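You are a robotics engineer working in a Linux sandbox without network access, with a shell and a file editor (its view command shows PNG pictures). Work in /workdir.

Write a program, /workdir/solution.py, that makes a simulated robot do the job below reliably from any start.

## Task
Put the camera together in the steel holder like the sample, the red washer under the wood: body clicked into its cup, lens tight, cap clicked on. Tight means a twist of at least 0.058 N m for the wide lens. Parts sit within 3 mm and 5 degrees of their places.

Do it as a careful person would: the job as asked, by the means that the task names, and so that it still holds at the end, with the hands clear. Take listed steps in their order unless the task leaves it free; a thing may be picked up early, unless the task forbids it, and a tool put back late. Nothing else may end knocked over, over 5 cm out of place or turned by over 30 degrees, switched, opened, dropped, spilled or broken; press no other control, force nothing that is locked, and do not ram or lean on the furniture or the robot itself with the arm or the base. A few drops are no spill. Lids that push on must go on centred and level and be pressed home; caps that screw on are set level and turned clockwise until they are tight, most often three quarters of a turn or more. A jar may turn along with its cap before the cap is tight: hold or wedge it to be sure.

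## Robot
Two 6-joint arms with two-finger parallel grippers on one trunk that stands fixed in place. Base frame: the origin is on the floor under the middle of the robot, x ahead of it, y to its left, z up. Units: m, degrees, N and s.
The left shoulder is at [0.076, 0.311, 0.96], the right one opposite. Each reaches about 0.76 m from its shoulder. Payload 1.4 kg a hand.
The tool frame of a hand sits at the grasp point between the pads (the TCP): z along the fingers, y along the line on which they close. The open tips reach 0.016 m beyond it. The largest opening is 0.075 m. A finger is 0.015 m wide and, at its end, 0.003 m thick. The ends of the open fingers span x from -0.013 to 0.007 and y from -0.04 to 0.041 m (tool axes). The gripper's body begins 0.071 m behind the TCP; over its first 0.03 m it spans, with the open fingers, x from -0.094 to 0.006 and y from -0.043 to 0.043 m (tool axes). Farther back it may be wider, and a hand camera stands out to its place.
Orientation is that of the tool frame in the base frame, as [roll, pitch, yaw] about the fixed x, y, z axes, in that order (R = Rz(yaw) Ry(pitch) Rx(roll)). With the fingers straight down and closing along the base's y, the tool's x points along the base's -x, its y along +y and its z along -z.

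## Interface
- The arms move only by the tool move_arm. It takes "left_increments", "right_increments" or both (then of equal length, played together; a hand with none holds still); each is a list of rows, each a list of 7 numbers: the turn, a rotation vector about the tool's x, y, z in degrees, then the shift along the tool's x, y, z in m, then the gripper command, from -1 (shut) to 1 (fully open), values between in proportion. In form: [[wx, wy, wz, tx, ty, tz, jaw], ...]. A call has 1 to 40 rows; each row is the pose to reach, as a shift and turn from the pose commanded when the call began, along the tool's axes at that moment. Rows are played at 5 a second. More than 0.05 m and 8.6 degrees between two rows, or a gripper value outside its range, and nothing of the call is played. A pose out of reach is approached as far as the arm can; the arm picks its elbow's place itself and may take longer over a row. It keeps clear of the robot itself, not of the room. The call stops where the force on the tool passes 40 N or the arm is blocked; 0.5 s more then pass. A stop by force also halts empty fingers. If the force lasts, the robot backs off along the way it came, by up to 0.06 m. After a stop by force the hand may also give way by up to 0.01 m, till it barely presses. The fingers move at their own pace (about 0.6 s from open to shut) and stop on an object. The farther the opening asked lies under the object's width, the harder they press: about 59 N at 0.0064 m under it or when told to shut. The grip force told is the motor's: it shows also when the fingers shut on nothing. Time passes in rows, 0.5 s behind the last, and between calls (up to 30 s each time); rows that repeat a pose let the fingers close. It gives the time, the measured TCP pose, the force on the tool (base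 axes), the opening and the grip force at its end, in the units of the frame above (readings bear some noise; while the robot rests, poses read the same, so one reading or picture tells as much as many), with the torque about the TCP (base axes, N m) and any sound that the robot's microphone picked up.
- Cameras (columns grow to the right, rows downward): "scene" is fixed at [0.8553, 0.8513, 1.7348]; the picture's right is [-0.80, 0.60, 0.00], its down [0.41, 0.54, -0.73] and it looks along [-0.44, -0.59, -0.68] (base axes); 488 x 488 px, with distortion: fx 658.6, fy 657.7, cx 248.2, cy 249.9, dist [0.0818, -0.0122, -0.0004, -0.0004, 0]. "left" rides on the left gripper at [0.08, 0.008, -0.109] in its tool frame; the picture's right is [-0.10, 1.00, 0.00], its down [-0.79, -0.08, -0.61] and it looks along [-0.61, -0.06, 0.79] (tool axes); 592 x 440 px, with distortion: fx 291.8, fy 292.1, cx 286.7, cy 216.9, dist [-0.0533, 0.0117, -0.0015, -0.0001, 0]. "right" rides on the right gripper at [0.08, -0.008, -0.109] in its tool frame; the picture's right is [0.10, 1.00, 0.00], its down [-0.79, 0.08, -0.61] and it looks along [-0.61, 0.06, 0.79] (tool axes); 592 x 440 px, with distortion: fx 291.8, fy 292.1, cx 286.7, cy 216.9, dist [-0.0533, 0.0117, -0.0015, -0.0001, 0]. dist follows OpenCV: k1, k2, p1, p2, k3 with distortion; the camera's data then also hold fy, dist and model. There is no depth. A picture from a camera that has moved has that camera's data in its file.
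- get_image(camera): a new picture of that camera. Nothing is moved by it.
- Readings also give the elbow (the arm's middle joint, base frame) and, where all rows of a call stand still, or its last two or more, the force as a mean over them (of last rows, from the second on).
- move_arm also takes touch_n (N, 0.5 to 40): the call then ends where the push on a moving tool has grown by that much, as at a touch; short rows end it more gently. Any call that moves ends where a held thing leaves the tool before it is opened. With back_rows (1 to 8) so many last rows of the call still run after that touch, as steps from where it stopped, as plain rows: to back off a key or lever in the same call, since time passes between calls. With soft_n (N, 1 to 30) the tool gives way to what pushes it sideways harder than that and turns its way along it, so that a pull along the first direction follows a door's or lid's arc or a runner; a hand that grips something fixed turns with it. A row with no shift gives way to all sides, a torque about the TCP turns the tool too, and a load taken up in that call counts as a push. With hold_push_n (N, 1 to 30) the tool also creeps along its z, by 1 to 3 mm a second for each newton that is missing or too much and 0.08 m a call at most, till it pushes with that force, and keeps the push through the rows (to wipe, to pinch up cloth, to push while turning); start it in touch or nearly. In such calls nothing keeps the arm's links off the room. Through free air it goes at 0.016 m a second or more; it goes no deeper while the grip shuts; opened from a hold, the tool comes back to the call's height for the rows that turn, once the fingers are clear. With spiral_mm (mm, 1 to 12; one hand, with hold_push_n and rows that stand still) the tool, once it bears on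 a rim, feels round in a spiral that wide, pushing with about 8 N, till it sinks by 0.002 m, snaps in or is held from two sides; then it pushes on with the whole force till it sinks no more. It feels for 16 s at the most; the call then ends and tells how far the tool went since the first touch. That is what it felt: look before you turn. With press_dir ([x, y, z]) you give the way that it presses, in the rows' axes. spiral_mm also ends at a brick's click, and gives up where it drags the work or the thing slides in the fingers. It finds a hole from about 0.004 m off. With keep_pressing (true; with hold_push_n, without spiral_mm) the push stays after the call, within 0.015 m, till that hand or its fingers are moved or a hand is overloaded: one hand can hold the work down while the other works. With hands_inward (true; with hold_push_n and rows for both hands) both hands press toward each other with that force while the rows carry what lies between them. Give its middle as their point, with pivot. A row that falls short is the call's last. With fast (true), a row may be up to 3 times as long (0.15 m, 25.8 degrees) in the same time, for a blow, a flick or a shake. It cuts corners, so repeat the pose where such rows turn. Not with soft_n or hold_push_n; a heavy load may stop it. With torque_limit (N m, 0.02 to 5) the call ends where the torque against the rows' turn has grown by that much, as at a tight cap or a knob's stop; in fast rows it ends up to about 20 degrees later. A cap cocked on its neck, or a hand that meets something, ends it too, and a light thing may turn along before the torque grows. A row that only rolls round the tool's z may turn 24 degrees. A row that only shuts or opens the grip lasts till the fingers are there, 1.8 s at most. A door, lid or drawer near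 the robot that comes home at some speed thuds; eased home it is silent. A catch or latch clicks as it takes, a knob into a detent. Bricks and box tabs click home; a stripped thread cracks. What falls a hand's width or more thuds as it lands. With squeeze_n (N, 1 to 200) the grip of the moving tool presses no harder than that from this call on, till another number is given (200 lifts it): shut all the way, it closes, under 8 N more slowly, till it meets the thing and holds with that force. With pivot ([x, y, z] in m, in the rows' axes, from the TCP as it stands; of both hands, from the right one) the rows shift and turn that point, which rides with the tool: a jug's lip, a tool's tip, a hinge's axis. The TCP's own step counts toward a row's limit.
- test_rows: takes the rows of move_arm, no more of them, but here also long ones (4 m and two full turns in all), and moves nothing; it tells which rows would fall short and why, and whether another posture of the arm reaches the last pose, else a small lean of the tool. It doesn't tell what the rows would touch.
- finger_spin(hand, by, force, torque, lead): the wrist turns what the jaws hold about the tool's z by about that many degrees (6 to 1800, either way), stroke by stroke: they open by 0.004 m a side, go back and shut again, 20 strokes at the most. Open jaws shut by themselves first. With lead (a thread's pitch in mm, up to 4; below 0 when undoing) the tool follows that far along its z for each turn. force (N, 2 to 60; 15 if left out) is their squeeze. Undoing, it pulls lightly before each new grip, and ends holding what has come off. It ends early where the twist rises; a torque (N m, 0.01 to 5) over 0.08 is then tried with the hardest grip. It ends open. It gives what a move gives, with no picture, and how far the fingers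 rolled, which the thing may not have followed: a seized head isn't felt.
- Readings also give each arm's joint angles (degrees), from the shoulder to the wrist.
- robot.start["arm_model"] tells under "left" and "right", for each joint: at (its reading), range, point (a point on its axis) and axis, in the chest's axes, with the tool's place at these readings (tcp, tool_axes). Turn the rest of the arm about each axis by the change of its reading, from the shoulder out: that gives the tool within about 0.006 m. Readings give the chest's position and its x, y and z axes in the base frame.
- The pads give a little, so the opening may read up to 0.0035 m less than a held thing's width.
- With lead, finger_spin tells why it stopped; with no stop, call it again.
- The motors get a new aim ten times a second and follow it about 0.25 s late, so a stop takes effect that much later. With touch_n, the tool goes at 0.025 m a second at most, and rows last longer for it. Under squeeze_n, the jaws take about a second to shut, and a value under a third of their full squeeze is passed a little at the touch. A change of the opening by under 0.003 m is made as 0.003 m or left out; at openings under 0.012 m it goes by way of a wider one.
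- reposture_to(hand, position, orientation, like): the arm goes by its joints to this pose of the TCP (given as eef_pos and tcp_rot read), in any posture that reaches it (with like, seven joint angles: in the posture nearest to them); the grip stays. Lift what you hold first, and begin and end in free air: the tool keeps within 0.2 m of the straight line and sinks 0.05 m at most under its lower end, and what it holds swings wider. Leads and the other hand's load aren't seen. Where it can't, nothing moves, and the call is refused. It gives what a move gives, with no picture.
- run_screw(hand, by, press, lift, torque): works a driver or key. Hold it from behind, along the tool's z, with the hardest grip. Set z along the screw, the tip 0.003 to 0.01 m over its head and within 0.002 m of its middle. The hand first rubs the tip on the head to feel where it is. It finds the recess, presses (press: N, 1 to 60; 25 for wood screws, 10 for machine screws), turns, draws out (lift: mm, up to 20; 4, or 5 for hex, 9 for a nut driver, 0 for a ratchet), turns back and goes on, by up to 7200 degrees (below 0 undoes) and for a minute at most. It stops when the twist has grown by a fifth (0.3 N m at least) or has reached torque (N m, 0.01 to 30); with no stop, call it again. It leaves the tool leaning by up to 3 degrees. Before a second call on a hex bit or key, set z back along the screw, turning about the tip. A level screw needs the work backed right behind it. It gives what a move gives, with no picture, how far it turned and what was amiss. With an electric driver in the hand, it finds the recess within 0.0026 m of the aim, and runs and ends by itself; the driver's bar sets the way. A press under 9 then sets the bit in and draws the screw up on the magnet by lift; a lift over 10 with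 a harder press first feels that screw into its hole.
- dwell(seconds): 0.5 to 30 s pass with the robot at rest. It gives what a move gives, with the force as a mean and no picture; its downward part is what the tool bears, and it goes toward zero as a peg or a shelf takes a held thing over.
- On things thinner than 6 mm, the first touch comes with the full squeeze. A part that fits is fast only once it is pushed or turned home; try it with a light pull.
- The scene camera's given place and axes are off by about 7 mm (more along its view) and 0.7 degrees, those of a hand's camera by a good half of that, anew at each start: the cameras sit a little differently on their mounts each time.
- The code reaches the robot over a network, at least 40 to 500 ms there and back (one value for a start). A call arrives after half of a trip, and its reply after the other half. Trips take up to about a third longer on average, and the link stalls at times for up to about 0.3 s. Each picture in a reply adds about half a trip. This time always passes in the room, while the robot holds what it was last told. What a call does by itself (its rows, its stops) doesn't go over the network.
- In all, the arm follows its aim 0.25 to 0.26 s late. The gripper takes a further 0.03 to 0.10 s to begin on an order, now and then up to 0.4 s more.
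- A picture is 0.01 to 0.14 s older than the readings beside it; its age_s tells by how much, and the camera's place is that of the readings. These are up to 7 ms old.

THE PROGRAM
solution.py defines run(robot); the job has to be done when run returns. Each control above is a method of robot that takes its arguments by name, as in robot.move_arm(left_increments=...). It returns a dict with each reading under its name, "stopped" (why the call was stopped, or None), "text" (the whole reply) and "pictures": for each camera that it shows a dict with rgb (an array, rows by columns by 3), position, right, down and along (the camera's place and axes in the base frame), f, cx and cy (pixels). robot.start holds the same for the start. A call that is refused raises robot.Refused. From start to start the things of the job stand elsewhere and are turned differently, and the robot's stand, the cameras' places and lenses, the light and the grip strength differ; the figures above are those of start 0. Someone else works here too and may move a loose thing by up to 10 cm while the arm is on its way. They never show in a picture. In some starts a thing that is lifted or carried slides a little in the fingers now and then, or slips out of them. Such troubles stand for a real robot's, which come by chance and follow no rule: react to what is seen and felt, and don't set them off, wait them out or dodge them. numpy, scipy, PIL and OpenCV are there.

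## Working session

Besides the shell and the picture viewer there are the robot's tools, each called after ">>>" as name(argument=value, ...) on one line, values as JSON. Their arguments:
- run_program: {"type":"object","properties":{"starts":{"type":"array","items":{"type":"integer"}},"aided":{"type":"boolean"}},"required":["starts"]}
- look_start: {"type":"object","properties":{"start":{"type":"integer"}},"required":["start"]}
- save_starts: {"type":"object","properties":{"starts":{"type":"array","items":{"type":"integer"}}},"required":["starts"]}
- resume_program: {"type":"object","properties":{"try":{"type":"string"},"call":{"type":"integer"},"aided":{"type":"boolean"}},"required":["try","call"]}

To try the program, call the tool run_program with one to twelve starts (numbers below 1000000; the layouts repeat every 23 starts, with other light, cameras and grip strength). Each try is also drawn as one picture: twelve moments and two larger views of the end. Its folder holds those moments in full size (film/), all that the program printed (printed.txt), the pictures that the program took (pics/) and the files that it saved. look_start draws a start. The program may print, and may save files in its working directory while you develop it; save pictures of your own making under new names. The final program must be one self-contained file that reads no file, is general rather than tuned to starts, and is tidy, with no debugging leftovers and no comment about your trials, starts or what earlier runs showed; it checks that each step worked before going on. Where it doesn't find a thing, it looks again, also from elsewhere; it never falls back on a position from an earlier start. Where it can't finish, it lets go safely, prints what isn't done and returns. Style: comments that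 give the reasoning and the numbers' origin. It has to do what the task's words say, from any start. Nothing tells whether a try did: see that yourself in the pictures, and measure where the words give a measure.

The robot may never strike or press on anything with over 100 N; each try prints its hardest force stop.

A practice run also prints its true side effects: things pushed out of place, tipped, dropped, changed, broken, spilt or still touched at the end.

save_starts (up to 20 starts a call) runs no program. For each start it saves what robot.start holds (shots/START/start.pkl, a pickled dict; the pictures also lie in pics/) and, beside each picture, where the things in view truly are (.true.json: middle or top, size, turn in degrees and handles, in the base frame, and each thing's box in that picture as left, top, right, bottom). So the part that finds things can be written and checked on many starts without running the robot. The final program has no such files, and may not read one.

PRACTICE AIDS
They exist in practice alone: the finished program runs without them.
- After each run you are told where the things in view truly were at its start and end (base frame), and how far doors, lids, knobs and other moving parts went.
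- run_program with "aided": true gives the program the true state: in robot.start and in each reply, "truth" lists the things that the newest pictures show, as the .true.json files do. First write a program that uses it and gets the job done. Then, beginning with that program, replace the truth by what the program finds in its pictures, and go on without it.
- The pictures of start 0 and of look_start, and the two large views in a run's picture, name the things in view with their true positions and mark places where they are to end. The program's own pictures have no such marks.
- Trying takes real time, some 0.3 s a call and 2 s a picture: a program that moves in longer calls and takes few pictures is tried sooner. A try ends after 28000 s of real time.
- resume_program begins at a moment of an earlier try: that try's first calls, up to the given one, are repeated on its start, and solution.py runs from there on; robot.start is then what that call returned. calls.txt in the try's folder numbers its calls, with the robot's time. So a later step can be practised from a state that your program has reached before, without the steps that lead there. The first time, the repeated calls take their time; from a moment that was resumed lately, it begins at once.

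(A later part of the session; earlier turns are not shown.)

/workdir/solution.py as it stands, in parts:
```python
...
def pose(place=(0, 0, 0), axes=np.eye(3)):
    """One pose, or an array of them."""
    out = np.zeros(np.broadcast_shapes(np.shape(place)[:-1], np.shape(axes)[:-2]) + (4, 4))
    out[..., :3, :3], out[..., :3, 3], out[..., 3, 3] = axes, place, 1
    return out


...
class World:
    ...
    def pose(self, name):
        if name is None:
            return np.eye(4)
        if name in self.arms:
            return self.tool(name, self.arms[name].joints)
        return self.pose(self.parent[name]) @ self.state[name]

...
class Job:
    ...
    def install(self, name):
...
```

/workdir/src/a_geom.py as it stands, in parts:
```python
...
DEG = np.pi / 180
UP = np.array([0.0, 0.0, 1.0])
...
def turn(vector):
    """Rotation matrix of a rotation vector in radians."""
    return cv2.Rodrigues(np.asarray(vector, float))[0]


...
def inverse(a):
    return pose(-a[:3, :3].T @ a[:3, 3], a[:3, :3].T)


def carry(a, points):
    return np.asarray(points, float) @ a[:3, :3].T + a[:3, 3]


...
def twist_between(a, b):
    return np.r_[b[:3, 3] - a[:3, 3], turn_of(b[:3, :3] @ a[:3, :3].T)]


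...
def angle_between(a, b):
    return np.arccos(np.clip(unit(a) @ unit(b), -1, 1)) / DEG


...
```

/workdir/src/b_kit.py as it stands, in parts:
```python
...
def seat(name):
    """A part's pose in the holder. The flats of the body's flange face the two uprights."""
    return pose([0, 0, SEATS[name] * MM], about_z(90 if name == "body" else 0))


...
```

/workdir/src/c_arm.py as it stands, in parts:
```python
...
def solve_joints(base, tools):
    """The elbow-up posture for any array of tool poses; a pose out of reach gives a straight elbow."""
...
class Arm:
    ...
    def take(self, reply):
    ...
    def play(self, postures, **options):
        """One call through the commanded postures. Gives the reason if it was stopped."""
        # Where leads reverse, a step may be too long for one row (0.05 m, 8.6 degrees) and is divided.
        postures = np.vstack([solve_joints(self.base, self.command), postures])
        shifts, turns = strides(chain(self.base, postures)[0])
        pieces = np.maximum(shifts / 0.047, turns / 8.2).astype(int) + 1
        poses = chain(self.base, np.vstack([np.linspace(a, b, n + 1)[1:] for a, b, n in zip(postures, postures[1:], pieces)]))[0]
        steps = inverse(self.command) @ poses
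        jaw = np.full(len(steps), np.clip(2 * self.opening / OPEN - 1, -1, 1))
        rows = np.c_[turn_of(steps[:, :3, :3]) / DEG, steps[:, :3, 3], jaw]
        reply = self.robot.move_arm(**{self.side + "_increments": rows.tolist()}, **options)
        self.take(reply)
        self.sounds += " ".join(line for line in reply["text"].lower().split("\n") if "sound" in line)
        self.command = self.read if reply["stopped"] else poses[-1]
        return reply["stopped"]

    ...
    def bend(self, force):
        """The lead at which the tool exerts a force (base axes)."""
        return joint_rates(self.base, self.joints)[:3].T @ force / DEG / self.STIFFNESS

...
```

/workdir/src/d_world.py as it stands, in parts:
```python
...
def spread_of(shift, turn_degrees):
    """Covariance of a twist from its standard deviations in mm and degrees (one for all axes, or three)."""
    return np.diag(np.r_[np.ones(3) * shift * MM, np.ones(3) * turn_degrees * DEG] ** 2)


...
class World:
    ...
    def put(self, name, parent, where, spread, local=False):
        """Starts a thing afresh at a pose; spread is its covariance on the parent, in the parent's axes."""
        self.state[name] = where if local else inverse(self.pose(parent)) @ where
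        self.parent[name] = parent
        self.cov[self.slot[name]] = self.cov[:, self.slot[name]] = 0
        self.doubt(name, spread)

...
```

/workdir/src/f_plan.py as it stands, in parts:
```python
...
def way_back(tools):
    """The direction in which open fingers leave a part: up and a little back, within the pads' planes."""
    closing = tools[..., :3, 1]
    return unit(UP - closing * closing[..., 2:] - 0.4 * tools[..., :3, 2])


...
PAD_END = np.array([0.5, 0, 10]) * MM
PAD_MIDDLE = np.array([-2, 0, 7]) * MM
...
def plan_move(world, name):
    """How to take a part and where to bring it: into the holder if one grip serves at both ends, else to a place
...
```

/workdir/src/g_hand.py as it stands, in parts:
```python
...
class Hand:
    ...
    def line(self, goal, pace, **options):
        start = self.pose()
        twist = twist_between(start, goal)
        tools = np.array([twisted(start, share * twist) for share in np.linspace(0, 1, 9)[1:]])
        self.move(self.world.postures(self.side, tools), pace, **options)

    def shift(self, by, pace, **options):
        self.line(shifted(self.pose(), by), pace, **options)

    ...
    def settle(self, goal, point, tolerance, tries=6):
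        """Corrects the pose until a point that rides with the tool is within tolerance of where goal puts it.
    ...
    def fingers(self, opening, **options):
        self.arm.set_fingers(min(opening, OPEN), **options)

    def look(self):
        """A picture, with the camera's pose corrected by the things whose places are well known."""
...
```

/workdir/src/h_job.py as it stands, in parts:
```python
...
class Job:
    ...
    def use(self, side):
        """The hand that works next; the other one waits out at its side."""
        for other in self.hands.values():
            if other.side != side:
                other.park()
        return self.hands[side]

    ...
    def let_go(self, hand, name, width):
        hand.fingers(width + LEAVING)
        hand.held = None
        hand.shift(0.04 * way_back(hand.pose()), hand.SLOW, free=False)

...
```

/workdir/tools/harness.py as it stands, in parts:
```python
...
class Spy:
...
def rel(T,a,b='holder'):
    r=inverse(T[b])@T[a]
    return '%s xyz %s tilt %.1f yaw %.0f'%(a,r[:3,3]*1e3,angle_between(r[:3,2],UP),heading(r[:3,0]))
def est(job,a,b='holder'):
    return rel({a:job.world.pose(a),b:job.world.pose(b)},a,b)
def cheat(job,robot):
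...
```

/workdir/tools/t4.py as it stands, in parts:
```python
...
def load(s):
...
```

```bash
cd /workdir; for f in build.sh core.py dev.py harness.py surv.py t4.py mont.py; do echo "## $f"; cat tools/$f; done; echo; cat /tmp/body.py; ls runs; ls shots | head -30; cat shots/0/pics/*scene.true.json | head -c 2500
```

```text
## build.sh
#!/bin/bash
# build.sh            -> the final program;  build.sh body.py -> development program
cd /workdir
if [ -z "$1" ]; then cat src/[a-z]_*.py > solution.py; else cat src/[a-y]_*.py tools/dev.py tools/harness.py "$1" > solution.py; fi
python3 -m py_compile solution.py && wc -l solution.py
## core.py
# offline access to the program's modules
import glob,pickle,json,time,sys
exec(compile(''.join(open(f).read() for f in sorted(glob.glob('/workdir/src/[a-y]_*.py'))),'src','exec'))
exec(open('/workdir/tools/dev.py').read())
np.set_printoptions(precision=2,suppress=True,linewidth=200)
## dev.py
TRUE_NAMES={'grooved cup':('cup',-18,0),'camera body':('body',-39.4,0),'red washer':('washer',-2,0),'door piece':('wood',-17.5,90),'brass plate':('plate',-2,0),
 'wide lens':('lens',-8.3,0),'lens cap':('cap',-6,0),'camera holder':('holder',-37,90),'camera sample':('sample',-30,90),'white kit board':('board',-8,90)}
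def true_poses(truth):
    out={}
    for t in truth or []:
        if 'size' in t and t['name'] in TRUE_NAMES:
            n,dz,yaw=TRUE_NAMES[t['name']]
            out[n]=pose(t['centre'],about_z(t['yaw'])@turn([t['tilt']*DEG,0,0]))@pose([0,0,dz*MM],about_z(yaw))
    return out
def draw(pic,outline=None,trust=None,out=None,sc=2):
    im=cv2.resize(np.ascontiguousarray((255*(pic.rgb[...,::-1]/255.)**.75).astype(np.uint8)),None,fx=sc,fy=sc,interpolation=cv2.INTER_CUBIC)
    if outline is not None:
        for i,p in enumerate(outline.pixels):
            u,v=((p+.5)*sc-.5).round().astype(int); cv2.circle(im,(u,v),1,(0,255,0) if trust is None or trust[i]>.4 else (0,0,255),-1)
    if out: cv2.imwrite(out,im)
    return im
## harness.py

# ================= development harness
import pickle, traceback
np.set_printoptions(precision=1,suppress=True,linewidth=200)
class Spy:
    def __init__(s,robot):
        s.r=robot; s.start=robot.start; s.Refused=robot.Refused; s.log=[]; s.T=true_poses(robot.start.get('truth')); s.n=0; s.job=None
    def __getattr__(s,name):
        def call(**k):
            out=getattr(s.r,name)(**k); s.n+=1
            s.T.update(true_poses(out.get('truth')))
            for p in out['pictures'].values(): s.pic=p
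            s.log.append((name,k,{a:b for a,b in out.items() if a!='pictures'},{h:a.command for h,a in s.job.world.arms.items()} if s.job else None))
            for l in out['text'].split('\n'):
                if 'reach' in l or 'stopped' in l or 'sound' in l or 'heard' in l: print('   !%d'%s.n,l[:200])
            return out
        return call
def rel(T,a,b='holder'):
    r=inverse(T[b])@T[a]
    return '%s xyz %s tilt %.1f yaw %.0f'%(a,r[:3,3]*1e3,angle_between(r[:3,2],UP),heading(r[:3,0]))
def est(job,a,b='holder'):
    return rel({a:job.world.pose(a),b:job.world.pose(b)},a,b)
def cheat(job,robot):
    w=job.world; job.start()
    robot.get_image(camera='scene'); T=robot.T
    if 'board' not in T:
        k='holder' if 'holder' in T else 'sample'
        T['board']=shifted(T[k],[-FIXTURES[k][0]*MM,-FIXTURES[k][1]*MM,0])
    w.put('board',None,T['board'],spread_of([8,8,1],[.1,.1,1]))
    for n,a in FIXTURES.items(): w.put(n,'board',pose([a[0]*MM,a[1]*MM,0]),spread_of([1,1,.1],[.05,.05,.5]),local=True)
    for side in SIDES:
        h=job.use(side)
        for y,lean in ((.17,25),(0,35)):
            p=carry(T['board'],[-.1,y*SIDES[side],.17]); R=leaning(heading(p-h.arm.base),lean)
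            h.go(pose(p,R)); h.look()
    for n in SEATS: w.put(n,'board',inverse(T['board'])@T[n],spread_of([2,2,.5],[1,1,2]),local=True)
    robot.T0=dict(T)
def run(robot):
    spy=Spy(robot); job=Job(spy); spy.job=job
    try: body(job,spy)
    except Exception: traceback.print_exc(limit=-3,file=sys.stdout)
    finally: pickle.dump(spy.log,open('log.pkl','wb'))
import sys
## surv.py
exec(open('/workdir/tools/core.py').read())
class R: pass
STARTS=[23,24,27,28,29,30,32,34,37,38,42,45]
def shots(s):
    out=[]
    S=pickle.load(open(f'/workdir/runs/015_start{s}/shots.pkl','rb'))
    for d,side,pic,T in S:
        r=R(); r.start=pickle.load(open(f'/workdir/shots/0/start.pkl','rb'))
        arms={a:Arm(r,a) for a in SIDES}; w=World(r,arms)
        for a in arms: arms[a].__dict__.update(d['arms'][a]); w.known_joints[a]=arms[a].joints
        w.state,w.cov,w.parent=d['state'],d['cov'],d['parent']
        T=S[-1][3]; L={n:inverse(T['board'])@T[n] for n in SEATS}
        out.append((w,w.picture(side,pic),L))
    return out
## t4.py
exec(open('tools/core.py').read())
class R: pass
def load(s):
    st=pickle.load(open(f'shots/{s}/start.pkl','rb')); T={}
    for f in glob.glob(f'shots/{s}/pics/*.true.json'):
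        d=json.load(open(f)); T.update(true_poses(d if isinstance(d,list) else d.get('things',d)))
    if 'board' not in T:
        k='holder' if 'holder' in T else 'sample'
        T['board']=shifted(T[k],[-FIXTURES[k][0]*MM,-FIXTURES[k][1]*MM,0])
    for n,a in FIXTURES.items(): T.setdefault(n,shifted(T['board'],[a[0]*MM,a[1]*MM,0]))
    for n,a in POSTS.items(): T.setdefault(n,shifted(T['board'],[a[0]*MM,a[1]*MM,.007]))
    return st,T
def descr(T): 
    z=T[:3,2]; return 'h%+4.0f l%3.0f'%(heading(z),angle_between(z,-UP))
if __name__=='__main__':
  for s in map(int,sys.argv[1:]):
    st,T=load(s); r=R(); r.start=st
    arms={a:Arm(r,a) for a in SIDES}; w=World(r,arms)
    for n in T: w.put(n,None,T[n],spread_of(1,1))
    print('==',s,T['holder'][:2,3])
    for n in SEATS:
        if n not in T: print('  no',n); w.put(n,'holder',seat(n),spread_of(1,1),True); continue
        o='  %-6s'%n; t=time.time()
        for hop in range(3):
            m=plan_move(w,n)
            if m is None: o+=' NONE'; break
            o+=' | %s c%.1f w%.0f z%.0f take %s put %s'%(m.side[0],m.cost,m.width*1e3,carry(m.grip,PAD_END)[2]*1e3,descr(m.take),descr(m.put))
            if m.final: break
            w.put(n,None,m.put@inverse(m.grip),spread_of(1,1))
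        if m is None or hop or m.cost>4 or '-v' in sys.argv[0]: print(o,'%.1fs'%(time.time()-t))
        w.put(n,'holder',seat(n),spread_of(1,1),True)
## mont.py
import sys,cv2,numpy as np
a=sys.argv[1:]; rot='-r' in a; a=[x for x in a if x!='-r']
g=1.0
for x in a:
    if x.startswith('-g'): g=float(x[2:])
a=[x for x in a if not x.startswith('-g')]
out,cols,sc=a[0],int(a[1]),float(a[2]); ims=[]
for f in a[3:]:
    n,*c=f.split(':'); im=cv2.imread(n)
    if c: x0,y0,x1,y1=map(int,c[0].split(',')); im=im[y0:y1,x0:x1]
    if rot: im=im[::-1,::-1]
    im=(255*(im/255.)**g).astype(np.uint8)
    im=cv2.resize(im,None,fx=sc,fy=sc,interpolation=cv2.INTER_CUBIC)
    cv2.putText(im,n.split('/')[-1][:-4],(3,14),0,0.5,(0,255,0),1); ims.append(im)
h=max(i.shape[0] for i in ims); w=max(i.shape[1] for i in ims)
ims=[np.pad(i,((0,h-i.shape[0]),(0,w-i.shape[1]),(0,0))) for i in ims]
while len(ims)%cols: ims.append(np.zeros_like(ims[0]))
cv2.imwrite(out,np.vstack([np.hstack(ims[r:r+cols]) for r in range(0,len(ims),cols)]))

def body(job,r):
    w=job.world; job.start(); shots=[]
    ok=find_board(w,w.picture('scene')); print('board',ok,w.pose('board')[:2,3]*1e3 if ok else '')
    T=r.T
    for side in SIDES:
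        h=job.use(side)
        for y,d,slope in ((.17,.3,30),(.0,.27,35)):
            h.go(view_pose(w,side,carry(w.pose('board'),[-.03,y*SIDES[side],0]),d,slope))
            p=h.look(); print(side,p.anchors and round(p.anchors.score,2),end='; ')
            rob=w.robot; w.robot=None
            for a in w.arms.values(): a.robot=None
            shots.append(copy.deepcopy((dict(state=w.state,cov=w.cov,parent=w.parent,arms={s:{k:v for k,v in a.__dict__.items()} for s,a in w.arms.items()}),side,r.pic,dict(r.T))))
            w.robot=rob
            for a in w.arms.values(): a.robot=rob
    pickle.dump(shots,open('shots.pkl','wb'))
003_start13
004_start0
005_start13
006_start5
007_start5
008_start11
009_start1
009_start2
009_start3
009_start4
009_start5
009_start6
010_start3
011_start3
012_start3
013_start3
013_start5
014_start13
015_start23
015_start24
015_start27
015_start28
015_start29
015_start30
015_start32
015_start34
015_start37
015_start38
015_start42
015_start45
0
1
10
11
12
13
14
15
16
17
18
19
2
20
21
22
3
4
5
6
7
8
9
{"time_s": 0.0, "things": [{"name": "grooved cup", "centre": [0.42, 0.341, 0.766], "size": [0.031, 0.031, 0.036], "yaw": -3.0, "tilt": 90, "foot_top_z": [0.744, 0.787], "box": [263, 393, 289, 421]}, {"name": "red washer", "centre": [0.44, 0.215, 0.767], "size": [0.038, 0.038, 0.004], "yaw": -90.0, "tilt": 0, "foot_top_z": [0.765, 0.769], "box": [214, 357, 234, 374]}, {"name": "door piece", "centre": [0.41, -0.232, 0.775], "size": [0.11, 0.05, 0.035], "yaw": -95.0, "tilt": 0, "foot_top_z": [0.758, 0.793], "box": [99, 206, 142, 252]}, {"name": "brass plate", "centre": [0.535, 0.22, 0.767], "size": [0.046, 0.046, 0.004], "yaw": -90.0, "tilt": 0, "foot_top_z": [0.765, 0.769], "box": [168, 381, 195, 405]}, {"name": "camera body", "centre": [0.395, 0.112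, 0.772], "size": [0.035, 0.031, 0.079], "yaw": -109.0, "tilt": 97, "foot_top_z": [0.752, 0.792], "box": [192, 311, 233, 329]}, {"name": "wide lens", "centre": [0.481, 0.032, 0.766], "size": [0.03, 0.03, 0.017], "yaw": -109.0, "tilt": 0, "foot_top_z": [0.758, 0.775], "box": [146, 308, 162, 324]}, {"name": "lens cap", "centre": [0.364, -0.115, 0.762], "size": [0.035, 0.035, 0.012], "yaw": 76.0, "tilt": 23, "foot_top_z": [0.748, 0.776], "box": [157, 247, 174, 260]}, {"name": "white kit board", "centre": [0.495, 0.01, 0.766], "size": [0.6, 0.25, 0.032], "yaw": -90.0, "tilt": 0, "foot_top_z": [0.75, 0.782], "box": [20, 225, 286, 463]}, {"name": "camera sample", "centre": [0.543, -0.18, 0.788], "size": [0.14, 0.14, 0.06], "yaw": -90.0, "tilt": 0, "foot_top_z": [0.758, 0.818], "box": [31, 237, 122, 306]}, {"name": "camera holder", "centre": [0.555, 0.01, 0.795], "size": [0.12, 0.084, 0.074], "yaw": -90.0, "tilt": 0, "foot_top_z": [0.758, 0.832], "box": [80, 295, 150, 358]}, {"name": "left mouse button", "centre": [0.637, 0.419, 0.763], "handles": [[0.633, 0.424, 0.769]], "moves": "turns", "axis": [-0.86, -0.51, 0.0], "pivot": [0.656, 0.41, 0.77], "now": -0.0, "shut_open": [0.0, 2.0]}]}
```

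```bash
cd /workdir; cat runs/014_start13/calls.txt | head -5; ls runs/014_start13; python3 - <<'E'
import re
h=open('tools/harness.py').read()
h=h.replace('''def run(robot):
    spy=Spy(robot); job=Job(spy); spy.job=job
''','''class _P(pickle.Pickler):
    def persistent_id(s,o):
        if isinstance(o,Spy): return 'spy'
        if isinstance(o,type) and globals().get(o.__name__) is o and o.__module__==Spy.__module__: return o.__name__
class _U(pickle.Unpickler):
    def persistent_load(s,k): return s.spy if k=='spy' else globals()[k]
def save(job,r,tag):
    with open('ck_%s_%d.pkl'%(tag,r.n),'wb') as f: _P(f).dump((job,r.T,r.n,getattr(r,'extra',None)))
def restore(spy):
    import io,base64,zlib
    u=_U(io.BytesIO(zlib.decompress(base64.b64decode(CHECKPOINT)))); u.spy=spy
    job,spy.T,spy.n,spy.extra=u.load(); return job
def run(robot):
    spy=Spy(robot); job=restore(spy) if 'CHECKPOINT' in globals() else Job(spy); spy.job=job
''')
open('tools/harness.py','w').write(h)
E
cat > tools/build.sh <<'E'
#!/bin/bash
# build.sh            -> the final program;  build.sh body.py [checkpoint.pkl] -> development program
cd /workdir
if [ -z "$1" ]; then cat src/[a-z]_*.py > solution.py; else cat src/[a-y]_*.py tools/dev.py tools/harness.py "$1" > solution.py; fi
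if [ -n "$2" ]; then python3 -c "import sys,zlib,base64; print('\nCHECKPOINT=%r'%base64.b64encode(zlib.compress(open(sys.argv[1],'rb').read())).decode())" "$2" >> solution.py; fi
python3 -m py_compile solution.py && wc -l solution.py
E
cat > /tmp/body.py <<'E'

def body(job,r):
    cheat(job,r)
    for n in ['cup','body']:
        job.install(n)
        r.get_image(camera='scene'); print(r.n,rel(r.T,n),'|',est(job,n)); save(job,r,n)
E
tools/build.sh /tmp/body.py
```

```text
1 0.9 s reposture_to
2 2.3 s reposture_to
3 2.4 s get_image
4 7.8 s move_arm
5 7.8 s get_image
calls.txt
film
film.png
log.pkl
pics
printed.txt
solution.py
1391 solution.py
```

>>> run_program(starts=[3], aided=true)

```text
start 3: the program ran to its end; ended at 126 s after 42 calls; force stops 0; side effects: none; picture: runs/016_start3/film.png
truly, at the start (base frame, m): grooved cup middle [0.383, -0.033, 0.776], turned 8.0 degrees; red washer middle [0.44, 0.215, 0.767], turned -90.0 degrees; door piece middle [0.433, -0.14, 0.775], turned -90.0 degrees; brass plate middle [0.535, 0.22, 0.767], turned -90.0 degrees; camera body middle [0.526, 0.296, 0.772], turned -119.0 degrees; wide lens middle [0.379, 0.154, 0.766], turned 98.0 degrees; lens cap middle [0.466, 0.03, 0.764], turned -160.0 degrees; camera sample middle [0.543, -0.18, 0.788], turned -90.0 degrees; white kit board middle [0.495, 0.01, 0.766], turned -90.0 degrees; camera holder middle [0.555, 0.01, 0.795], turned -90.0 degrees
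truly, at the end (base frame, m): grooved cup middle [0.555, 0.009, 0.788], turned 113.0 degrees; red washer middle [0.44, 0.215, 0.767], turned -90.0 degrees; door piece middle [0.433, -0.14, 0.775], turned -90.0 degrees; brass plate middle [0.535, 0.22, 0.767], turned -90.0 degrees; camera body middle [0.526, 0.296, 0.772], turned -119.0 degrees; wide lens middle [0.379, 0.154, 0.766], turned 98.0 degrees; lens cap middle [0.466, 0.03, 0.764], turned -160.0 degrees; camera holder middle [0.555, 0.01, 0.795], turned -90.0 degrees; white kit board middle [0.495, 0.01, 0.766], turned -90.0 degrees; camera sample middle [0.543, -0.18, 0.788], turned -90.0 degrees; usb cable middle [0.787, 0.083, 0.755]; camera antenna middle [0.788, 0.15, 0.817], turned to 1.3 degrees (shut 0.0, open 90.0); big usb plug middle [0.803, 0.117, 0.754], turned -19.0 degrees; fisheye lens middle [0.801, 0.158, 0.835], turned -90.0 degrees; usb charger middle [0.83, 0.023, 0.782], turned -163.0 degrees; focus ring middle [0.801, 0.158, 0.824], turned to 60.0 degrees (shut 0.0, open 120.0)
truly, parts that move: left mouse button turns from 0 (shut) to 2 (open) degrees: -0 at the start, -0 to -0 on the way, -0 at the end; right mouse button turns from 0 (shut) to 2 (open) degrees: -0 at the start, -0 to -0 on the way, -0 at the end; scroll wheel turns from 0 (shut) to 360 (open) degrees: -0 at the start, -0 to -0 on the way, -0 at the end; camera antenna turns from 0 (shut) to 90 (open) degrees: 1.3 at the start, 1.3 to 1.3 on the way, 1.3 at the end; focus ring turns from 0 (shut) to 120 (open) degrees: 60 at the start, 60 to 60 on the way, 60 at the end; power bank button slides from 0 (shut) to 2 (open) mm: -0 at the start, -0 to -0 on the way, -0 at the end; right alt key slides from 0 (shut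) to 2 (open) mm: -0 at the start, -0 to -0 on the way, -0 at the end; space key slides from 0 (shut) to 2 (open) mm: -0 at the start, -0 to -0 on the way, -0 at the end
cup left True 1.0
  took cup: width 29.8
  align cup at 56: left 0.37
  align cup at 56: left 0.40
42 cup xyz [ 0. -1. 12.] tilt 0.0 yaw 113 | cup xyz [-0.1 -0.2 13. ] tilt 0.2 yaw -0
Traceback (most recent call last):
  File "solution.py", line 1382, in run
    try: body(job,spy)
         ~~~~^^^^^^^^^
  File "solution.py", line 1391, in body
    r.get_image(camera='scene'); print(r.n,rel(r.T,n),'|',est(job,n)); save(job,r,n)
                                                                       ~~~~^^^^^^^^^
  File "solution.py", line 1375, in save
    with open('ck_%s_%d.pkl'%(tag,r.n),'wb') as f: _P(f).dump((job,r.T,r.n,getattr(r,'extra',None)))
                                                   ~~~~~~~~~~^^^^^^^^^^^^^^^^^^^^^^^^^^^^^^^^^^^^^^^
AttributeError: Can't get local object 'Spy.__getattr__.<locals>.call'
```

```bash
cd /workdir; sed -i "s/getattr(r,'extra',None)/r.__dict__.get('extra')/" tools/harness.py
tools/build.sh /tmp/body.py; cat > /tmp/tt.py <<'E'
import pickle,os,zlib,base64
g={'__name__':'foo'}
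exec(open('/workdir/solution.py').read(),g)
class R:
    start=pickle.load(open('/workdir/shots/0/start.pkl','rb')); Refused=Exception
os.chdir('/tmp')
s=g['Spy'](R); j=g['Job'](s); s.job=j
g['save'](j,s,'t'); g['CHECKPOINT']=base64.b64encode(zlib.compress(open('/tmp/ck_t_0.pkl','rb').read()))
print(len(g['CHECKPOINT'])); print(g['restore'](s).world.pose('left'))
E
python3 /tmp/tt.py
```

```text
1391 solution.py
3076
[[-1.  -0.  -0.   0.3]
 [-0.   1.   0.   0.5]
 [ 0.   0.  -1.   1. ]
 [ 0.   0.   0.   1. ]]
```

>>> run_program(starts=[3], aided=true)

```text
start 3: the program ran to its end; ended at 233 s after 79 calls; force stops 0; side effects: none; picture: runs/017_start3/film.png
truly, at the start (base frame, m): grooved cup middle [0.383, -0.033, 0.776], turned 8.0 degrees; red washer middle [0.44, 0.215, 0.767], turned -90.0 degrees; door piece middle [0.433, -0.14, 0.775], turned -90.0 degrees; brass plate middle [0.535, 0.22, 0.767], turned -90.0 degrees; camera body middle [0.526, 0.296, 0.772], turned -119.0 degrees; wide lens middle [0.379, 0.154, 0.766], turned 98.0 degrees; lens cap middle [0.466, 0.03, 0.764], turned -160.0 degrees; camera sample middle [0.543, -0.18, 0.788], turned -90.0 degrees; white kit board middle [0.495, 0.01, 0.766], turned -90.0 degrees; camera holder middle [0.555, 0.01, 0.795], turned -90.0 degrees
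truly, at the end (base frame, m): grooved cup middle [0.555, 0.01, 0.788], turned 110.0 degrees; red washer middle [0.44, 0.215, 0.767], turned -90.0 degrees; door piece middle [0.433, -0.14, 0.775], turned -90.0 degrees; brass plate middle [0.535, 0.22, 0.767], turned -90.0 degrees; camera body middle [0.555, 0.011, 0.824], turned 90.0 degrees; wide lens middle [0.379, 0.154, 0.766], turned 98.0 degrees; lens cap middle [0.466, 0.03, 0.764], turned -160.0 degrees; camera holder middle [0.555, 0.01, 0.795], turned -90.0 degrees; white kit board middle [0.495, 0.01, 0.766], turned -90.0 degrees; camera sample middle [0.543, -0.18, 0.788], turned -90.0 degrees; usb cable middle [0.787, 0.083, 0.755]; camera antenna middle [0.788, 0.15, 0.817], turned to 1.3 degrees (shut 0.0, open 90.0); fisheye lens middle [0.801, 0.158, 0.835], turned -90.0 degrees; focus ring middle [0.801, 0.158, 0.824], turned to 60.0 degrees (shut 0.0, open 120.0); big usb plug middle [0.803, 0.117, 0.754], turned -19.0 degrees; usb charger middle [0.83, 0.023, 0.782], turned -163.0 degrees
truly, parts that move: left mouse button turns from 0 (shut) to 2 (open) degrees: -0 at the start, -0 to -0 on the way, -0 at the end; right mouse button turns from 0 (shut) to 2 (open) degrees: -0 at the start, -0 to -0 on the way, -0 at the end; scroll wheel turns from 0 (shut) to 360 (open) degrees: -0 at the start, -0 to -0 on the way, -0 at the end; camera antenna turns from 0 (shut) to 90 (open) degrees: 1.3 at the start, 1.3 to 1.3 on the way, 1.3 at the end; focus ring turns from 0 (shut) to 120 (open) degrees: 60 at the start, 60 to 60 on the way, 60 at the end; power bank button slides from 0 (shut) to 2 (open) mm: -0 at the start, -0 to -0 on the way, -0 at the end; right alt key slides from 0 (shut)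 to 2 (open) mm: -0 at the start, -0 to -0 on the way, -0 at the end; space key slides from 0 (shut) to 2 (open) mm: -0 at the start, -0 to -0 on the way, -0 at the end
cup left True 1.0
  took cup: width 30.0
  align cup at 56: left 0.44
  align cup at 56: left 0.26
39 cup xyz [ 0.  0. 12.] tilt 0.0 yaw 112 | cup xyz [-0.1  0.1 12.5] tilt 0.2 yaw -0
body left False 7.6
  took body: width 21.8
body left True 0.4
  took body: width 21.8
  align body at 56: left 0.50
  align body at 56: left 0.49
79 body xyz [ 0.   1.  26.6] tilt 0.0 yaw 90 | body xyz [-0.5  0.6 27. ] tilt 0.1 yaw 90
```

View /workdir/runs/017_start3/film.png

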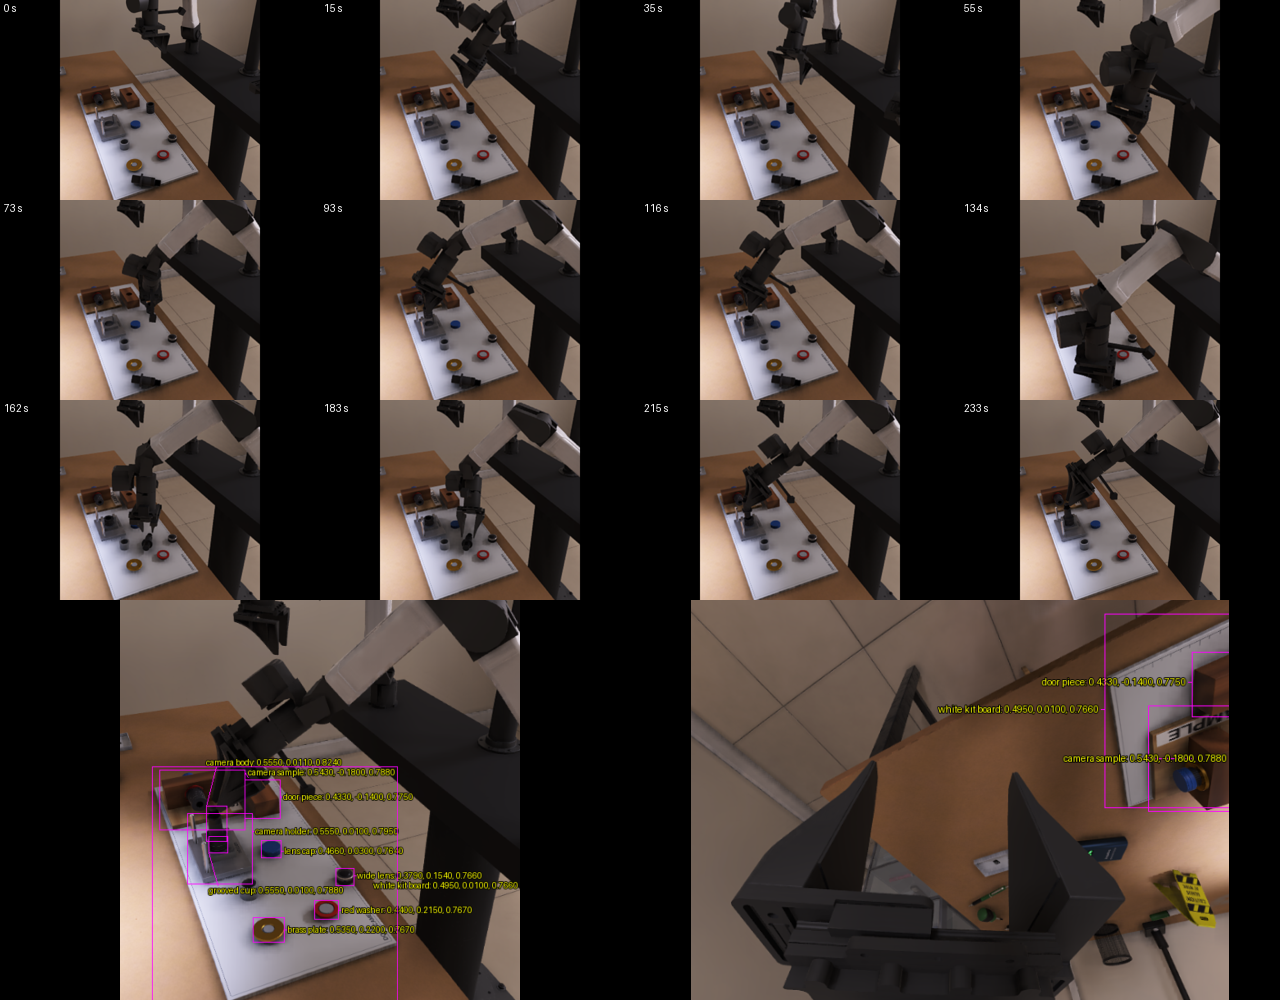

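```bash
cd /workdir; ls runs/017_start3 runs/017_start3/pics | tr '\n' ' '; tail -22 runs/017_start3/calls.txt | tr '\n' ';'
```

```text
runs/017_start3: calls.txt ck_body_79.pkl ck_cup_39.pkl film film.png log.pkl pics printed.txt solution.py  runs/017_start3/pics: 000_left.json 000_left.png 000_right.json 000_right.png 000_scene.json 000_scene.png 003_scene.json 003_scene.png 006_left.json 006_left.png 009_left.json 009_left.png 014_right.json 014_right.png 017_right.json 017_right.png 025_left.json 025_left.png 027_left.json 027_left.png 030_left.json 030_left.png 034_left.json 034_left.png 039_left.json 039_left.png 041_left.json 041_left.png 047_left.json 047_left.png 050_left.json 050_left.png 054_left.json 054_left.png 055_scene.json 055_scene.png 058_left.json 058_left.png 060_left.json 060_left.png 063_left.json 063_left.png 068_left.json 068_left.png 071_left.json 071_left.png 076_left.json 076_left.png 080_left.json 080_left.png 083_left.json 083_left.png 085_left.json 085_left.png 090_left.json 090_left.png 094_left.json 094_left.png 096_left.json 096_left.png 099_left.json 099_left.png 101_left.json 101_left.png 105_left.json 105_left.png 106_scene.json 106_scene.png 58 178.6 s get_image;59 182.8 s move_arm;60 183.3 s get_image;61 187.3 s move_arm;62 187.8 s get_image;63 191.3 s move_arm;64 192.9 s move_arm;65 196.7 s move_arm;66 197.1 s get_image;67 204.0 s move_arm;68 210.2 s move_arm;69 210.7 s get_image;70 214.6 s move_arm;71 215.0 s get_image;72 218.4 s move_arm;73 218.9 s get_image;74 224.4 s move_arm;75 224.9 s get_image;76 227.0 s move_arm;77 230.8 s move_arm;78 231.3 s get_image;79 232.3 s get_image;
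```

```bash
cd /workdir; cat > /tmp/body.py <<'E'

def body(job,r):
    w=job.world; n='body'
    m=plan_move(w,n); h=job.use(m.side); print(m.side,m.final,carry(m.grip,PAD_MIDDLE)*1e3,angle_between(m.take[:3,2],-UP))
    h.line(m.take,h.SLOW*.6); h.settle(m.take,carry(m.take,PAD_END),1e-3,3)
    h.fingers(0,squeeze_n=50); q0=h.arm.joints.copy(); p0=h.pose()
    for F in (5,10,15,20,25,30):
        a=h.arm; base=a.joints+a.band.mean(0)
        st=a.play([q0+a.band.mean(0)+a.bend(-UP*f) for f in list(np.linspace(F-5,F,4))+[F,F]])
        txt=r.log[-1][2]['text']
        r.get_image(camera='scene')
        print(F,st,'dz',(h.pose()[:3,3]-p0[:3,3])*1e3,'f',a.force,rel(r.T,n),r.T['holder'][:2,3]*1e3,a.sounds)
        if st or a.sounds: print(txt); break
    a.play([q0+a.band.mean(0)+a.bend(-UP*f) for f in np.linspace(F,0,8)])
    job.let_go(h,n,m.width); w.put(n,'holder',seat(n),spread_of([.5,.5,1],[1,1,2]),local=True); h.look()
    r.get_image(camera='scene'); print(r.n,rel(r.T,n),'|',est(job,n)); save(job,r,n)
E
tools/build.sh /tmp/body.py runs/017_start3/ck_body_79.pkl
```

```text
1403 solution.py
```

>>> resume_program(try="017_start3", call=79, aided=true)

```text
start 3: the program ran to its end; ended at 305 s after 19 calls; force stops 0; side effects: none; picture: runs/018_start3/film.png
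truly, at the start (base frame, m): grooved cup middle [0.383, -0.033, 0.776], turned 8.0 degrees; red washer middle [0.44, 0.215, 0.767], turned -90.0 degrees; door piece middle [0.433, -0.14, 0.775], turned -90.0 degrees; brass plate middle [0.535, 0.22, 0.767], turned -90.0 degrees; camera body middle [0.526, 0.296, 0.772], turned -119.0 degrees; wide lens middle [0.379, 0.154, 0.766], turned 98.0 degrees; lens cap middle [0.466, 0.03, 0.764], turned -160.0 degrees; camera sample middle [0.543, -0.18, 0.788], turned -90.0 degrees; white kit board middle [0.495, 0.01, 0.766], turned -90.0 degrees; camera holder middle [0.555, 0.01, 0.795], turned -90.0 degrees
truly, at the end (base frame, m): grooved cup middle [0.555, 0.009, 0.788], turned 109.0 degrees; red washer middle [0.44, 0.215, 0.767], turned -90.0 degrees; door piece middle [0.433, -0.14, 0.775], turned -90.0 degrees; brass plate middle [0.535, 0.22, 0.767], turned -90.0 degrees; camera body middle [0.555, 0.009, 0.824], turned 90.0 degrees; wide lens middle [0.379, 0.154, 0.766], turned 98.0 degrees; lens cap middle [0.466, 0.03, 0.764], turned -160.0 degrees; camera holder middle [0.555, 0.01, 0.795], turned -90.0 degrees; white kit board middle [0.495, 0.01, 0.766], turned -90.0 degrees; camera sample middle [0.543, -0.18, 0.788], turned -90.0 degrees; usb cable middle [0.787, 0.083, 0.755]; twist tie middle [0.794, 0.088, 0.756]; camera antenna middle [0.788, 0.15, 0.817], turned to 1.3 degrees (shut 0.0, open 90.0); fisheye lens middle [0.801, 0.158, 0.835], turned -90.0 degrees; focus ring middle [0.801, 0.158, 0.824], turned to 60.0 degrees (shut 0.0, open 120.0); big usb plug middle [0.803, 0.117, 0.754], turned -19.0 degrees
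truly, parts that move: left mouse button turns from 0 (shut) to 2 (open) degrees: -0 at the start, -0 to -0 on the way, -0 at the end; right mouse button turns from 0 (shut) to 2 (open) degrees: -0 at the start, -0 to -0 on the way, -0 at the end; right control key slides from 0 (shut) to 2 (open) mm: -0 at the start, -0 to -0 on the way, -0 at the end; left arrow key slides from 0 (shut) to 2 (open) mm: -0 at the start, -0 to -0 on the way, -0 at the end; right alt key slides from 0 (shut) to 2 (open) mm: -0 at the start, -0 to -0 on the way, -0 at the end; right arrow key slides from 0 (shut) to 2 (open) mm: -0 at the start, -0 to -0 on the way, -0 at the end; slash key slides from 0 (shut) to 2 (open) mm: -0 at the start, -0 to -0 on the way, -0 at the end; space key slides from 0 (shut) to 2 (open) mm: -0 at the start, -0 to -0 on the way, -0 at the end
right True [ 0.  0. 46.] 64.71199861598704
5 None dz [-1.   0.1 -1.9] f [1.1 0.9 4.1] body xyz [-0.7 -2.  26.6] tilt 1.0 yaw 90 [555.  10.] 
10 None dz [-1.5 -0.1 -2.9] f [-0.2 -0.6  8.4] body xyz [-0.7 -2.  26.6] tilt 1.0 yaw 90 [555.  10.] 
   !92 stopped in row 6 (right hand): the arm was blocked; the commanded pose is now the measured one
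15 stopped in row 6 (right hand): the arm was blocked; the commanded pose is now the measured one dz [ 0.7 -0.5 -0.4] f [-1.9 -0.9 13.5] body xyz [-0.7 -1.  26.6] tilt 1.0 yaw 90 [555.  10.] 
time_s: 293.6
left_eef_pos: [0.2664, 0.4454, 0.9856]
left_tcp_rot: [179.7, 0.3, -145.0]
left_wrist_force: [0.4, 0.1, -1.4]
left_mean force: [-0.12, -0.35, -0.36]
left_wrist_torque: [-0.03, 0.02, -0.02]
left_width: 0.0288
left_gripper_force: 0.0
left_joint angles: [-35.0, 5.0, 0.0, 98.0, 76.7, 90.3, 0.0]
left_elbow: [0.095, 0.3249, 1.2231]
right_eef_pos: [0.5541, 0.0054, 0.8195]
right_tcp_rot: [-179.0, 63.1, -178.8]
right_wrist_force: [0.6, 1.0, 0.2]
right_mean force: [-1.86, -0.91, 13.49]
right_wrist_torque: [0.07, -0.08, -0.08]
right_width: 0.0221
right_gripper_force: 44.7
right_joint angles: [39.9, 48.9, 0.0, 93.9, -19.4, 124.8, 20.1]
right_elbow: [0.2281, -0.16, 1.133]
right joints allow a turn about the tool's z of: [100.0, -140.0]
chest position: [-0.0, 0.0, 0.9599]
chest axes: [[1.0, 0.0, 0.0], [0.0, 1.0, 0.0], [0.0, 0.0, 1.0]]
stops so far: 1
stopped in row 6 (right hand): the arm was blocked; the commanded pose is now the measured one
98 body xyz [ 0.  -1.  26.6] tilt 0.0 yaw 90 | body xyz [-0.3 -0.1 26.7] tilt 0.4 yaw 90
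```

```bash
cd /workdir; cat > /tmp/a.py <<'E'
exec(open('tools/core.py').read())
L=pickle.load(open('runs/018_start3/log.pkl','rb'))
base=np.array([.06,-.3,.96])
for i,(n,k,o,c) in enumerate(L):
    if n=='move_arm' and 'right_increments' in k:
        rows=np.array(k['right_increments']); cmd=c['right']@pose(rows[-1,3:6],turn(rows[-1,:3]*DEG))
        rd=pose(o['right_eef_pos'],Rotation.from_euler('xyz',o['right_tcp_rot'],degrees=True).as_matrix())
        tw=twist_between(rd,cmd)
        print(i+80,len(rows),o['time_s'],tw[:3]*1e3,tw[3:]/DEG,solve_joints(base,cmd)-solve_joints(base,rd),o['stopped'])
E
python3 /tmp/a.py; ls runs/010_start3; cat runs/010_start3/printed.txt | cut -c1-260 | head -60
```

```text
82 34 251.8 [ 0.38 -0.25 -2.39] [-0.06  0.14 -0.12] [ 0.02  0.25  0.3  -0.43 -0.12 -0.12] None
83 34 259.6 [1.1  0.17 3.37] [ 0.02 -0.67  0.01] [ 0.04 -0.52 -0.11 -0.03 -0.06 -0.  ] None
84 34 267.4 [ 0.38 -0.25  2.24] [-0.16 -0.29  0.02] [ 0.05 -0.29 -0.07  0.12 -0.23  0.12] None
85 34 275.2 [ 0.62 -0.22  2.04] [ 0.13 -0.36 -0.22] [ 0.   -0.24  0.08 -0.16 -0.22 -0.11] None
86 34 283.0 [1.17 1.24 2.44] [ 0.16 -0.4  -0.23] [ 0.1   0.   -0.35 -0.02 -0.35 -0.09] None
87 3 285.1 [1.55 0.45 3.12] [ 0.21 -0.33 -0.17] [-0.03 -0.15 -0.27  0.06 -0.15 -0.04] None
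88 6 287.3 [-16.01 -10.3  -31.43] [-3.39  4.64  0.55] [ 0.08  1.75  1.15  2.85  0.59 -0.01] None
90 6 290.2 [-35.21 -23.49 -63.87] [-7.06 10.11  1.03] [ 0.08  3.73  1.99  6.68  1.4  -0.22] None
92 6 293.6 [-59.08 -38.92 -97.16] [-10.96  16.59   2.26] [-0.02  5.61  3.27 10.92  3.17 -0.07] stopped in row 6 (right hand): the arm was blocked; the commanded pose is now the measured one
94 10 297.4 [0.35 1.13 3.53] [0.18 0.08 0.04] [ 0.02 -0.37 -0.35  0.77  0.11 -0.18] None
95 3 298.9 [1.14 0.33 2.73] [ 0.11 -0.38 -0.18] [ 0.02 -0.14 -0.14 -0.1  -0.25  0.03] None
96 14 302.7 [1.44 0.29 5.95] [ 0.71 -1.2  -0.57] [ 0.09 -0.53  0.44 -1.16 -0.69 -0.21] None
calls.txt
film
film.png
log.pkl
pics
printed.txt
solution.py
0.78 [0.521 0.42  0.786] [-0.42, -0.56, 2.2] None
0.77 [0.522 0.42  0.777] [-0.33, 0.15, 1.89] None
0.76 [0.524 0.42  0.768] [-0.21, 0.05, 2.17] None
0.75 [0.524 0.421 0.767] [-3.91, -1.1, 8.69] None
0.74 [0.524 0.421 0.766] [-7.99, -2.07, 14.61] None
0.73 [0.524 0.421 0.765] [-13.7, -3.44, 21.26] None
0.72 [0.524 0.421 0.764] [-17.95, -4.8, 27.34] None
   ! stops so far: 1, the hardest at 41 N
   ! stopped in row 3 (left hand): the force on the tool passed its limit at 41 N (the readings are from after the stop); the commanded pose is now the measured one
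0.71 [0.522 0.42  0.767] [-21.59, -6.35, 33.36] stopped in row 3 (left hand): the force on the tool passed its limit at 41 N (the readings are from after the stop); the commanded pose is now the measured one
time_s: 42.9
left_eef_pos: [0.5224, 0.4196, 0.7673]
left_tcp_rot: [180.0, 35.0, -165.5]
left_wrist_force: [-0.2, 1.1, 2.6]
left_mean force: [-21.59, -6.35, 33.36]
left_wrist_torque: [0.02, 0.08, 0.02]
left_width: 0.0
left_gripper_force: 0.1
left_joint angles: [-14.5, 40.4, 0.0, 106.2, -1.6, 90.0, 0.0]
left_elbow: [0.245, 0.348, 1.161]
right_eef_pos: [0.2544, -0.4005, 0.979]
right_tcp_rot: [179.5, 0.1, 160.6]
right_wrist_force: [-0.4, 0.5, -0.4]
right_mean force: [1.15, -0.79, 0.39]
right_wrist_torque: [-0.05, 0.0, -0.01]
right_width: 0.075
right_gripper_force: 0.0
right_joint angles: [-26.3, -2.2, 0.0, 107.0, 75.1, 89.5, -6.9]
right_elbow: [0.069, -0.3038, 1.2241]
left joints allow a turn about the tool's z of: [120.0, -120.0]
chest position: [-0.0001, -0.0001, 0.9599]
chest axes: [[1.0, 0.0, 0.0], [0.0, 1.0, 0.0], [0.0, 0.0, 1.0]]
stops so far: 1, the hardest at 41 N
stopped in row 3 (left hand): the force on the tool passed its limit at 41 N (the readings are from after the stop); the commanded pose is now the measured one
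   ! stops so far: 1, the hardest at 41 N
still [0.526 0.42  0.769] [0.2, 0.6, 2.4]
   ! stops so far: 1, the hardest at 41 N
still [0.525 0.42  0.769] [1.1, 0.2, 1.9]
   ! stops so far: 1, the hardest at 41 N
up .1 [0.52 0.42 0.81] [0.519 0.418 0.852] [-180.0, 34.5, -165.5]
   ! stops so far: 1, the hardest at 41 N
[0.55 0.44 0.92] [0.552 0.439 0.915] 49.4
   ! stops so far: 1, the hardest at 41 N
   ! stops so far: 1, the hardest at 41 N
0.87 [0.636 0.451 0.87 ] [0.516 0.428 0.812] [-4.22, -0.54, 1.82] None
   ! stops so far: 1, the hardest at 41 N
0.865 [0.637 0.451 0.867] [0.517 0.428 0.808] [-3.74, -0.71, 2.19] None
   ! stops so far: 1, the hardest at 41 N
0.86 [0.637 0.451 0.861] [0.517 0.427 0.802] [-3.7, -0.67, 2.41] None
   ! stops so far: 1, the hardest at 41 N
0.855 [0.637 0.451 0.856] [0.518 0.428 0.798] [-2.83, -0.05, 2.32] None
   ! stops so far: 1, the hardest at 41 N
0.85 [0.637 0.451 0.851] [0.517 0.427 0.793] [-4.19, -0.58, 2.68] None
   ! stops so far: 1, the hardest at 41 N
0.845 [0.637 0.451 0.846] [0.517 0.427 0.788] [-3.77, -0.74, 2.59] None
   ! stops so far: 1, the hardest at 41 N
0.84 [0.637 0.45  0.841] [0.517 0.427 0.782] [-3.9, -0.34, 2.53] None
   ! stops so far: 1, the hardest at 41 N
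0.835 [0.638 0.451 0.837] [0.518 0.427 0.778] [-3.37, -0.16, 2.42] None
   ! stops so far: 1, the hardest at 41 N
```

```bash
cd /workdir; cat > /tmp/body.py <<'E'

def body(job,r):
    w=job.world; n='body'; h=job.hands['left']; a=h.arm
    h.shift(-0.04*way_back(h.pose()),h.SLOW*.6)
    h.fingers(0,squeeze_n=50); q0=a.joints.copy(); p0=h.pose(); print(q0,a.width,angle_between(p0[:3,2],-UP),(inverse(p0)@w.pose(n))[:3,3]*1e3)
    for F in (14,18,22,26,30):
        fs=[F/3,2*F/3,F,F,2*F/3,F/3,0,0]
        st=a.play([q0+a.band.mean(0)+a.bend(-UP*f) for f in fs])
        txt=r.log[-1][2]['text']; k=len(r.log[-1][1]['left_increments'])
        r.get_image(camera='scene')
        print(F,k,st,'dz',(h.pose()[:3,3]-p0[:3,3])*1e3,'f',a.force,rel(r.T,n),r.T['holder'][:2,3]*1e3,a.sounds)
        if a.sounds or (inverse(r.T['holder'])@r.T[n])[2,3]<.026: print(txt[-300:]); break
    job.let_go(h,n,.022); w.put(n,'holder',seat(n),spread_of([.5,.5,1],[1,1,2]),local=True); h.look()
    r.get_image(camera='scene'); print(r.n,rel(r.T,n),'|',est(job,n)); save(job,r,n)
E
tools/build.sh /tmp/body.py runs/017_start3/ck_body_79.pkl
```

```text
1401 solution.py
```

>>> resume_program(try="017_start3", call=79, aided=true)

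```text
start 3: the program ran to its end; ended at 254 s after 10 calls; force stops 0; side effects: none; picture: runs/019_start3/film.png
truly, at the start (base frame, m): grooved cup middle [0.383, -0.033, 0.776], turned 8.0 degrees; red washer middle [0.44, 0.215, 0.767], turned -90.0 degrees; door piece middle [0.433, -0.14, 0.775], turned -90.0 degrees; brass plate middle [0.535, 0.22, 0.767], turned -90.0 degrees; camera body middle [0.526, 0.296, 0.772], turned -119.0 degrees; wide lens middle [0.379, 0.154, 0.766], turned 98.0 degrees; lens cap middle [0.466, 0.03, 0.764], turned -160.0 degrees; camera sample middle [0.543, -0.18, 0.788], turned -90.0 degrees; white kit board middle [0.495, 0.01, 0.766], turned -90.0 degrees; camera holder middle [0.555, 0.01, 0.795], turned -90.0 degrees
truly, at the end (base frame, m): grooved cup middle [0.555, 0.011, 0.788], turned 110.0 degrees; red washer middle [0.44, 0.215, 0.767], turned -90.0 degrees; door piece middle [0.433, -0.14, 0.775], turned -90.0 degrees; brass plate middle [0.535, 0.22, 0.767], turned -90.0 degrees; camera body middle [0.555, 0.011, 0.823], turned 90.0 degrees; wide lens middle [0.379, 0.154, 0.766], turned 98.0 degrees; lens cap middle [0.466, 0.03, 0.764], turned -160.0 degrees; camera holder middle [0.555, 0.01, 0.795], turned -90.0 degrees; white kit board middle [0.495, 0.01, 0.766], turned -90.0 degrees; camera sample middle [0.543, -0.18, 0.788], turned -90.0 degrees; usb cable middle [0.787, 0.083, 0.755]; camera antenna middle [0.788, 0.15, 0.817], turned to 1.3 degrees (shut 0.0, open 90.0); fisheye lens middle [0.801, 0.158, 0.835], turned -90.0 degrees; focus ring middle [0.801, 0.158, 0.824], turned to 60.0 degrees (shut 0.0, open 120.0); big usb plug middle [0.803, 0.117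, 0.754], turned -19.0 degrees; usb charger middle [0.83, 0.023, 0.782], turned -163.0 degrees
truly, parts that move: camera antenna turns from 0 (shut) to 90 (open) degrees: 1.3 at the start, 1.3 to 1.3 on the way, 1.3 at the end; focus ring turns from 0 (shut) to 120 (open) degrees: 60 at the start, 60 to 60 on the way, 60 at the end
[-38.8  43.8  96.1 -14.3  33.3  20.4] 0.0218 60.41517617530047 [40.9 -0.7 30. ]
14 8 None dz [ 0.2  0.5 -0.1] f [ 0.   1.1 -0.8] body xyz [ 0.   1.  26.6] tilt 0.0 yaw 91 [555.  10.] 
   !84 heard: snap
18 14 None dz [ 0.2  0.7 -0.9] f [-2.8  0.9  0.5] body xyz [ 0.   1.  25.6] tilt 0.0 yaw 91 [555.  10.] 

right_gripper_force: 0.1
right_joint angles: [-35.1, 4.9, 0.0, 97.9, 76.8, 90.3, 0.3]
right_elbow: [0.0951, -0.324, 1.2231]
left joints allow a turn about the tool's z of: [140.0, -100.0]
chest position: [-0.0, 0.0, 0.9599]
chest axes: [[1.0, 0.0, 0.0], [0.0, 1.0, 0.0], [0.0, 0.0, 1.0]]
heard: snap
89 body xyz [ 0.   1.  25.6] tilt 0.0 yaw 90 | body xyz [-0.4  0.5 25.7] tilt 0.2 yaw 90
```

```bash
cd /workdir; python3 - <<'E'
s=open('src/c_arm.py').read()
s=s.replace('''self.sounds += " ".join(line for line in reply["text"].lower().split("\\n") if "sound" in line)''','''self.sounds += " ".join(line for line in reply["text"].split("\\n") if line.startswith("heard"))''')
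open('src/c_arm.py','w').write(s)
E
cat > /tmp/body.py <<'E'

def body(job,r):
    for n in ['washer','wood','plate','lens']:
        job.install(n)
        r.get_image(camera='scene'); print(r.n,rel(r.T,n),'|',est(job,n)); save(job,r,n)
E
tools/build.sh /tmp/body.py runs/019_start3/ck_body_89.pkl; tail -2 runs/019_start3/calls.txt
```

```text
1392 solution.py
88 252.5 s get_image
89 253.5 s get_image
```

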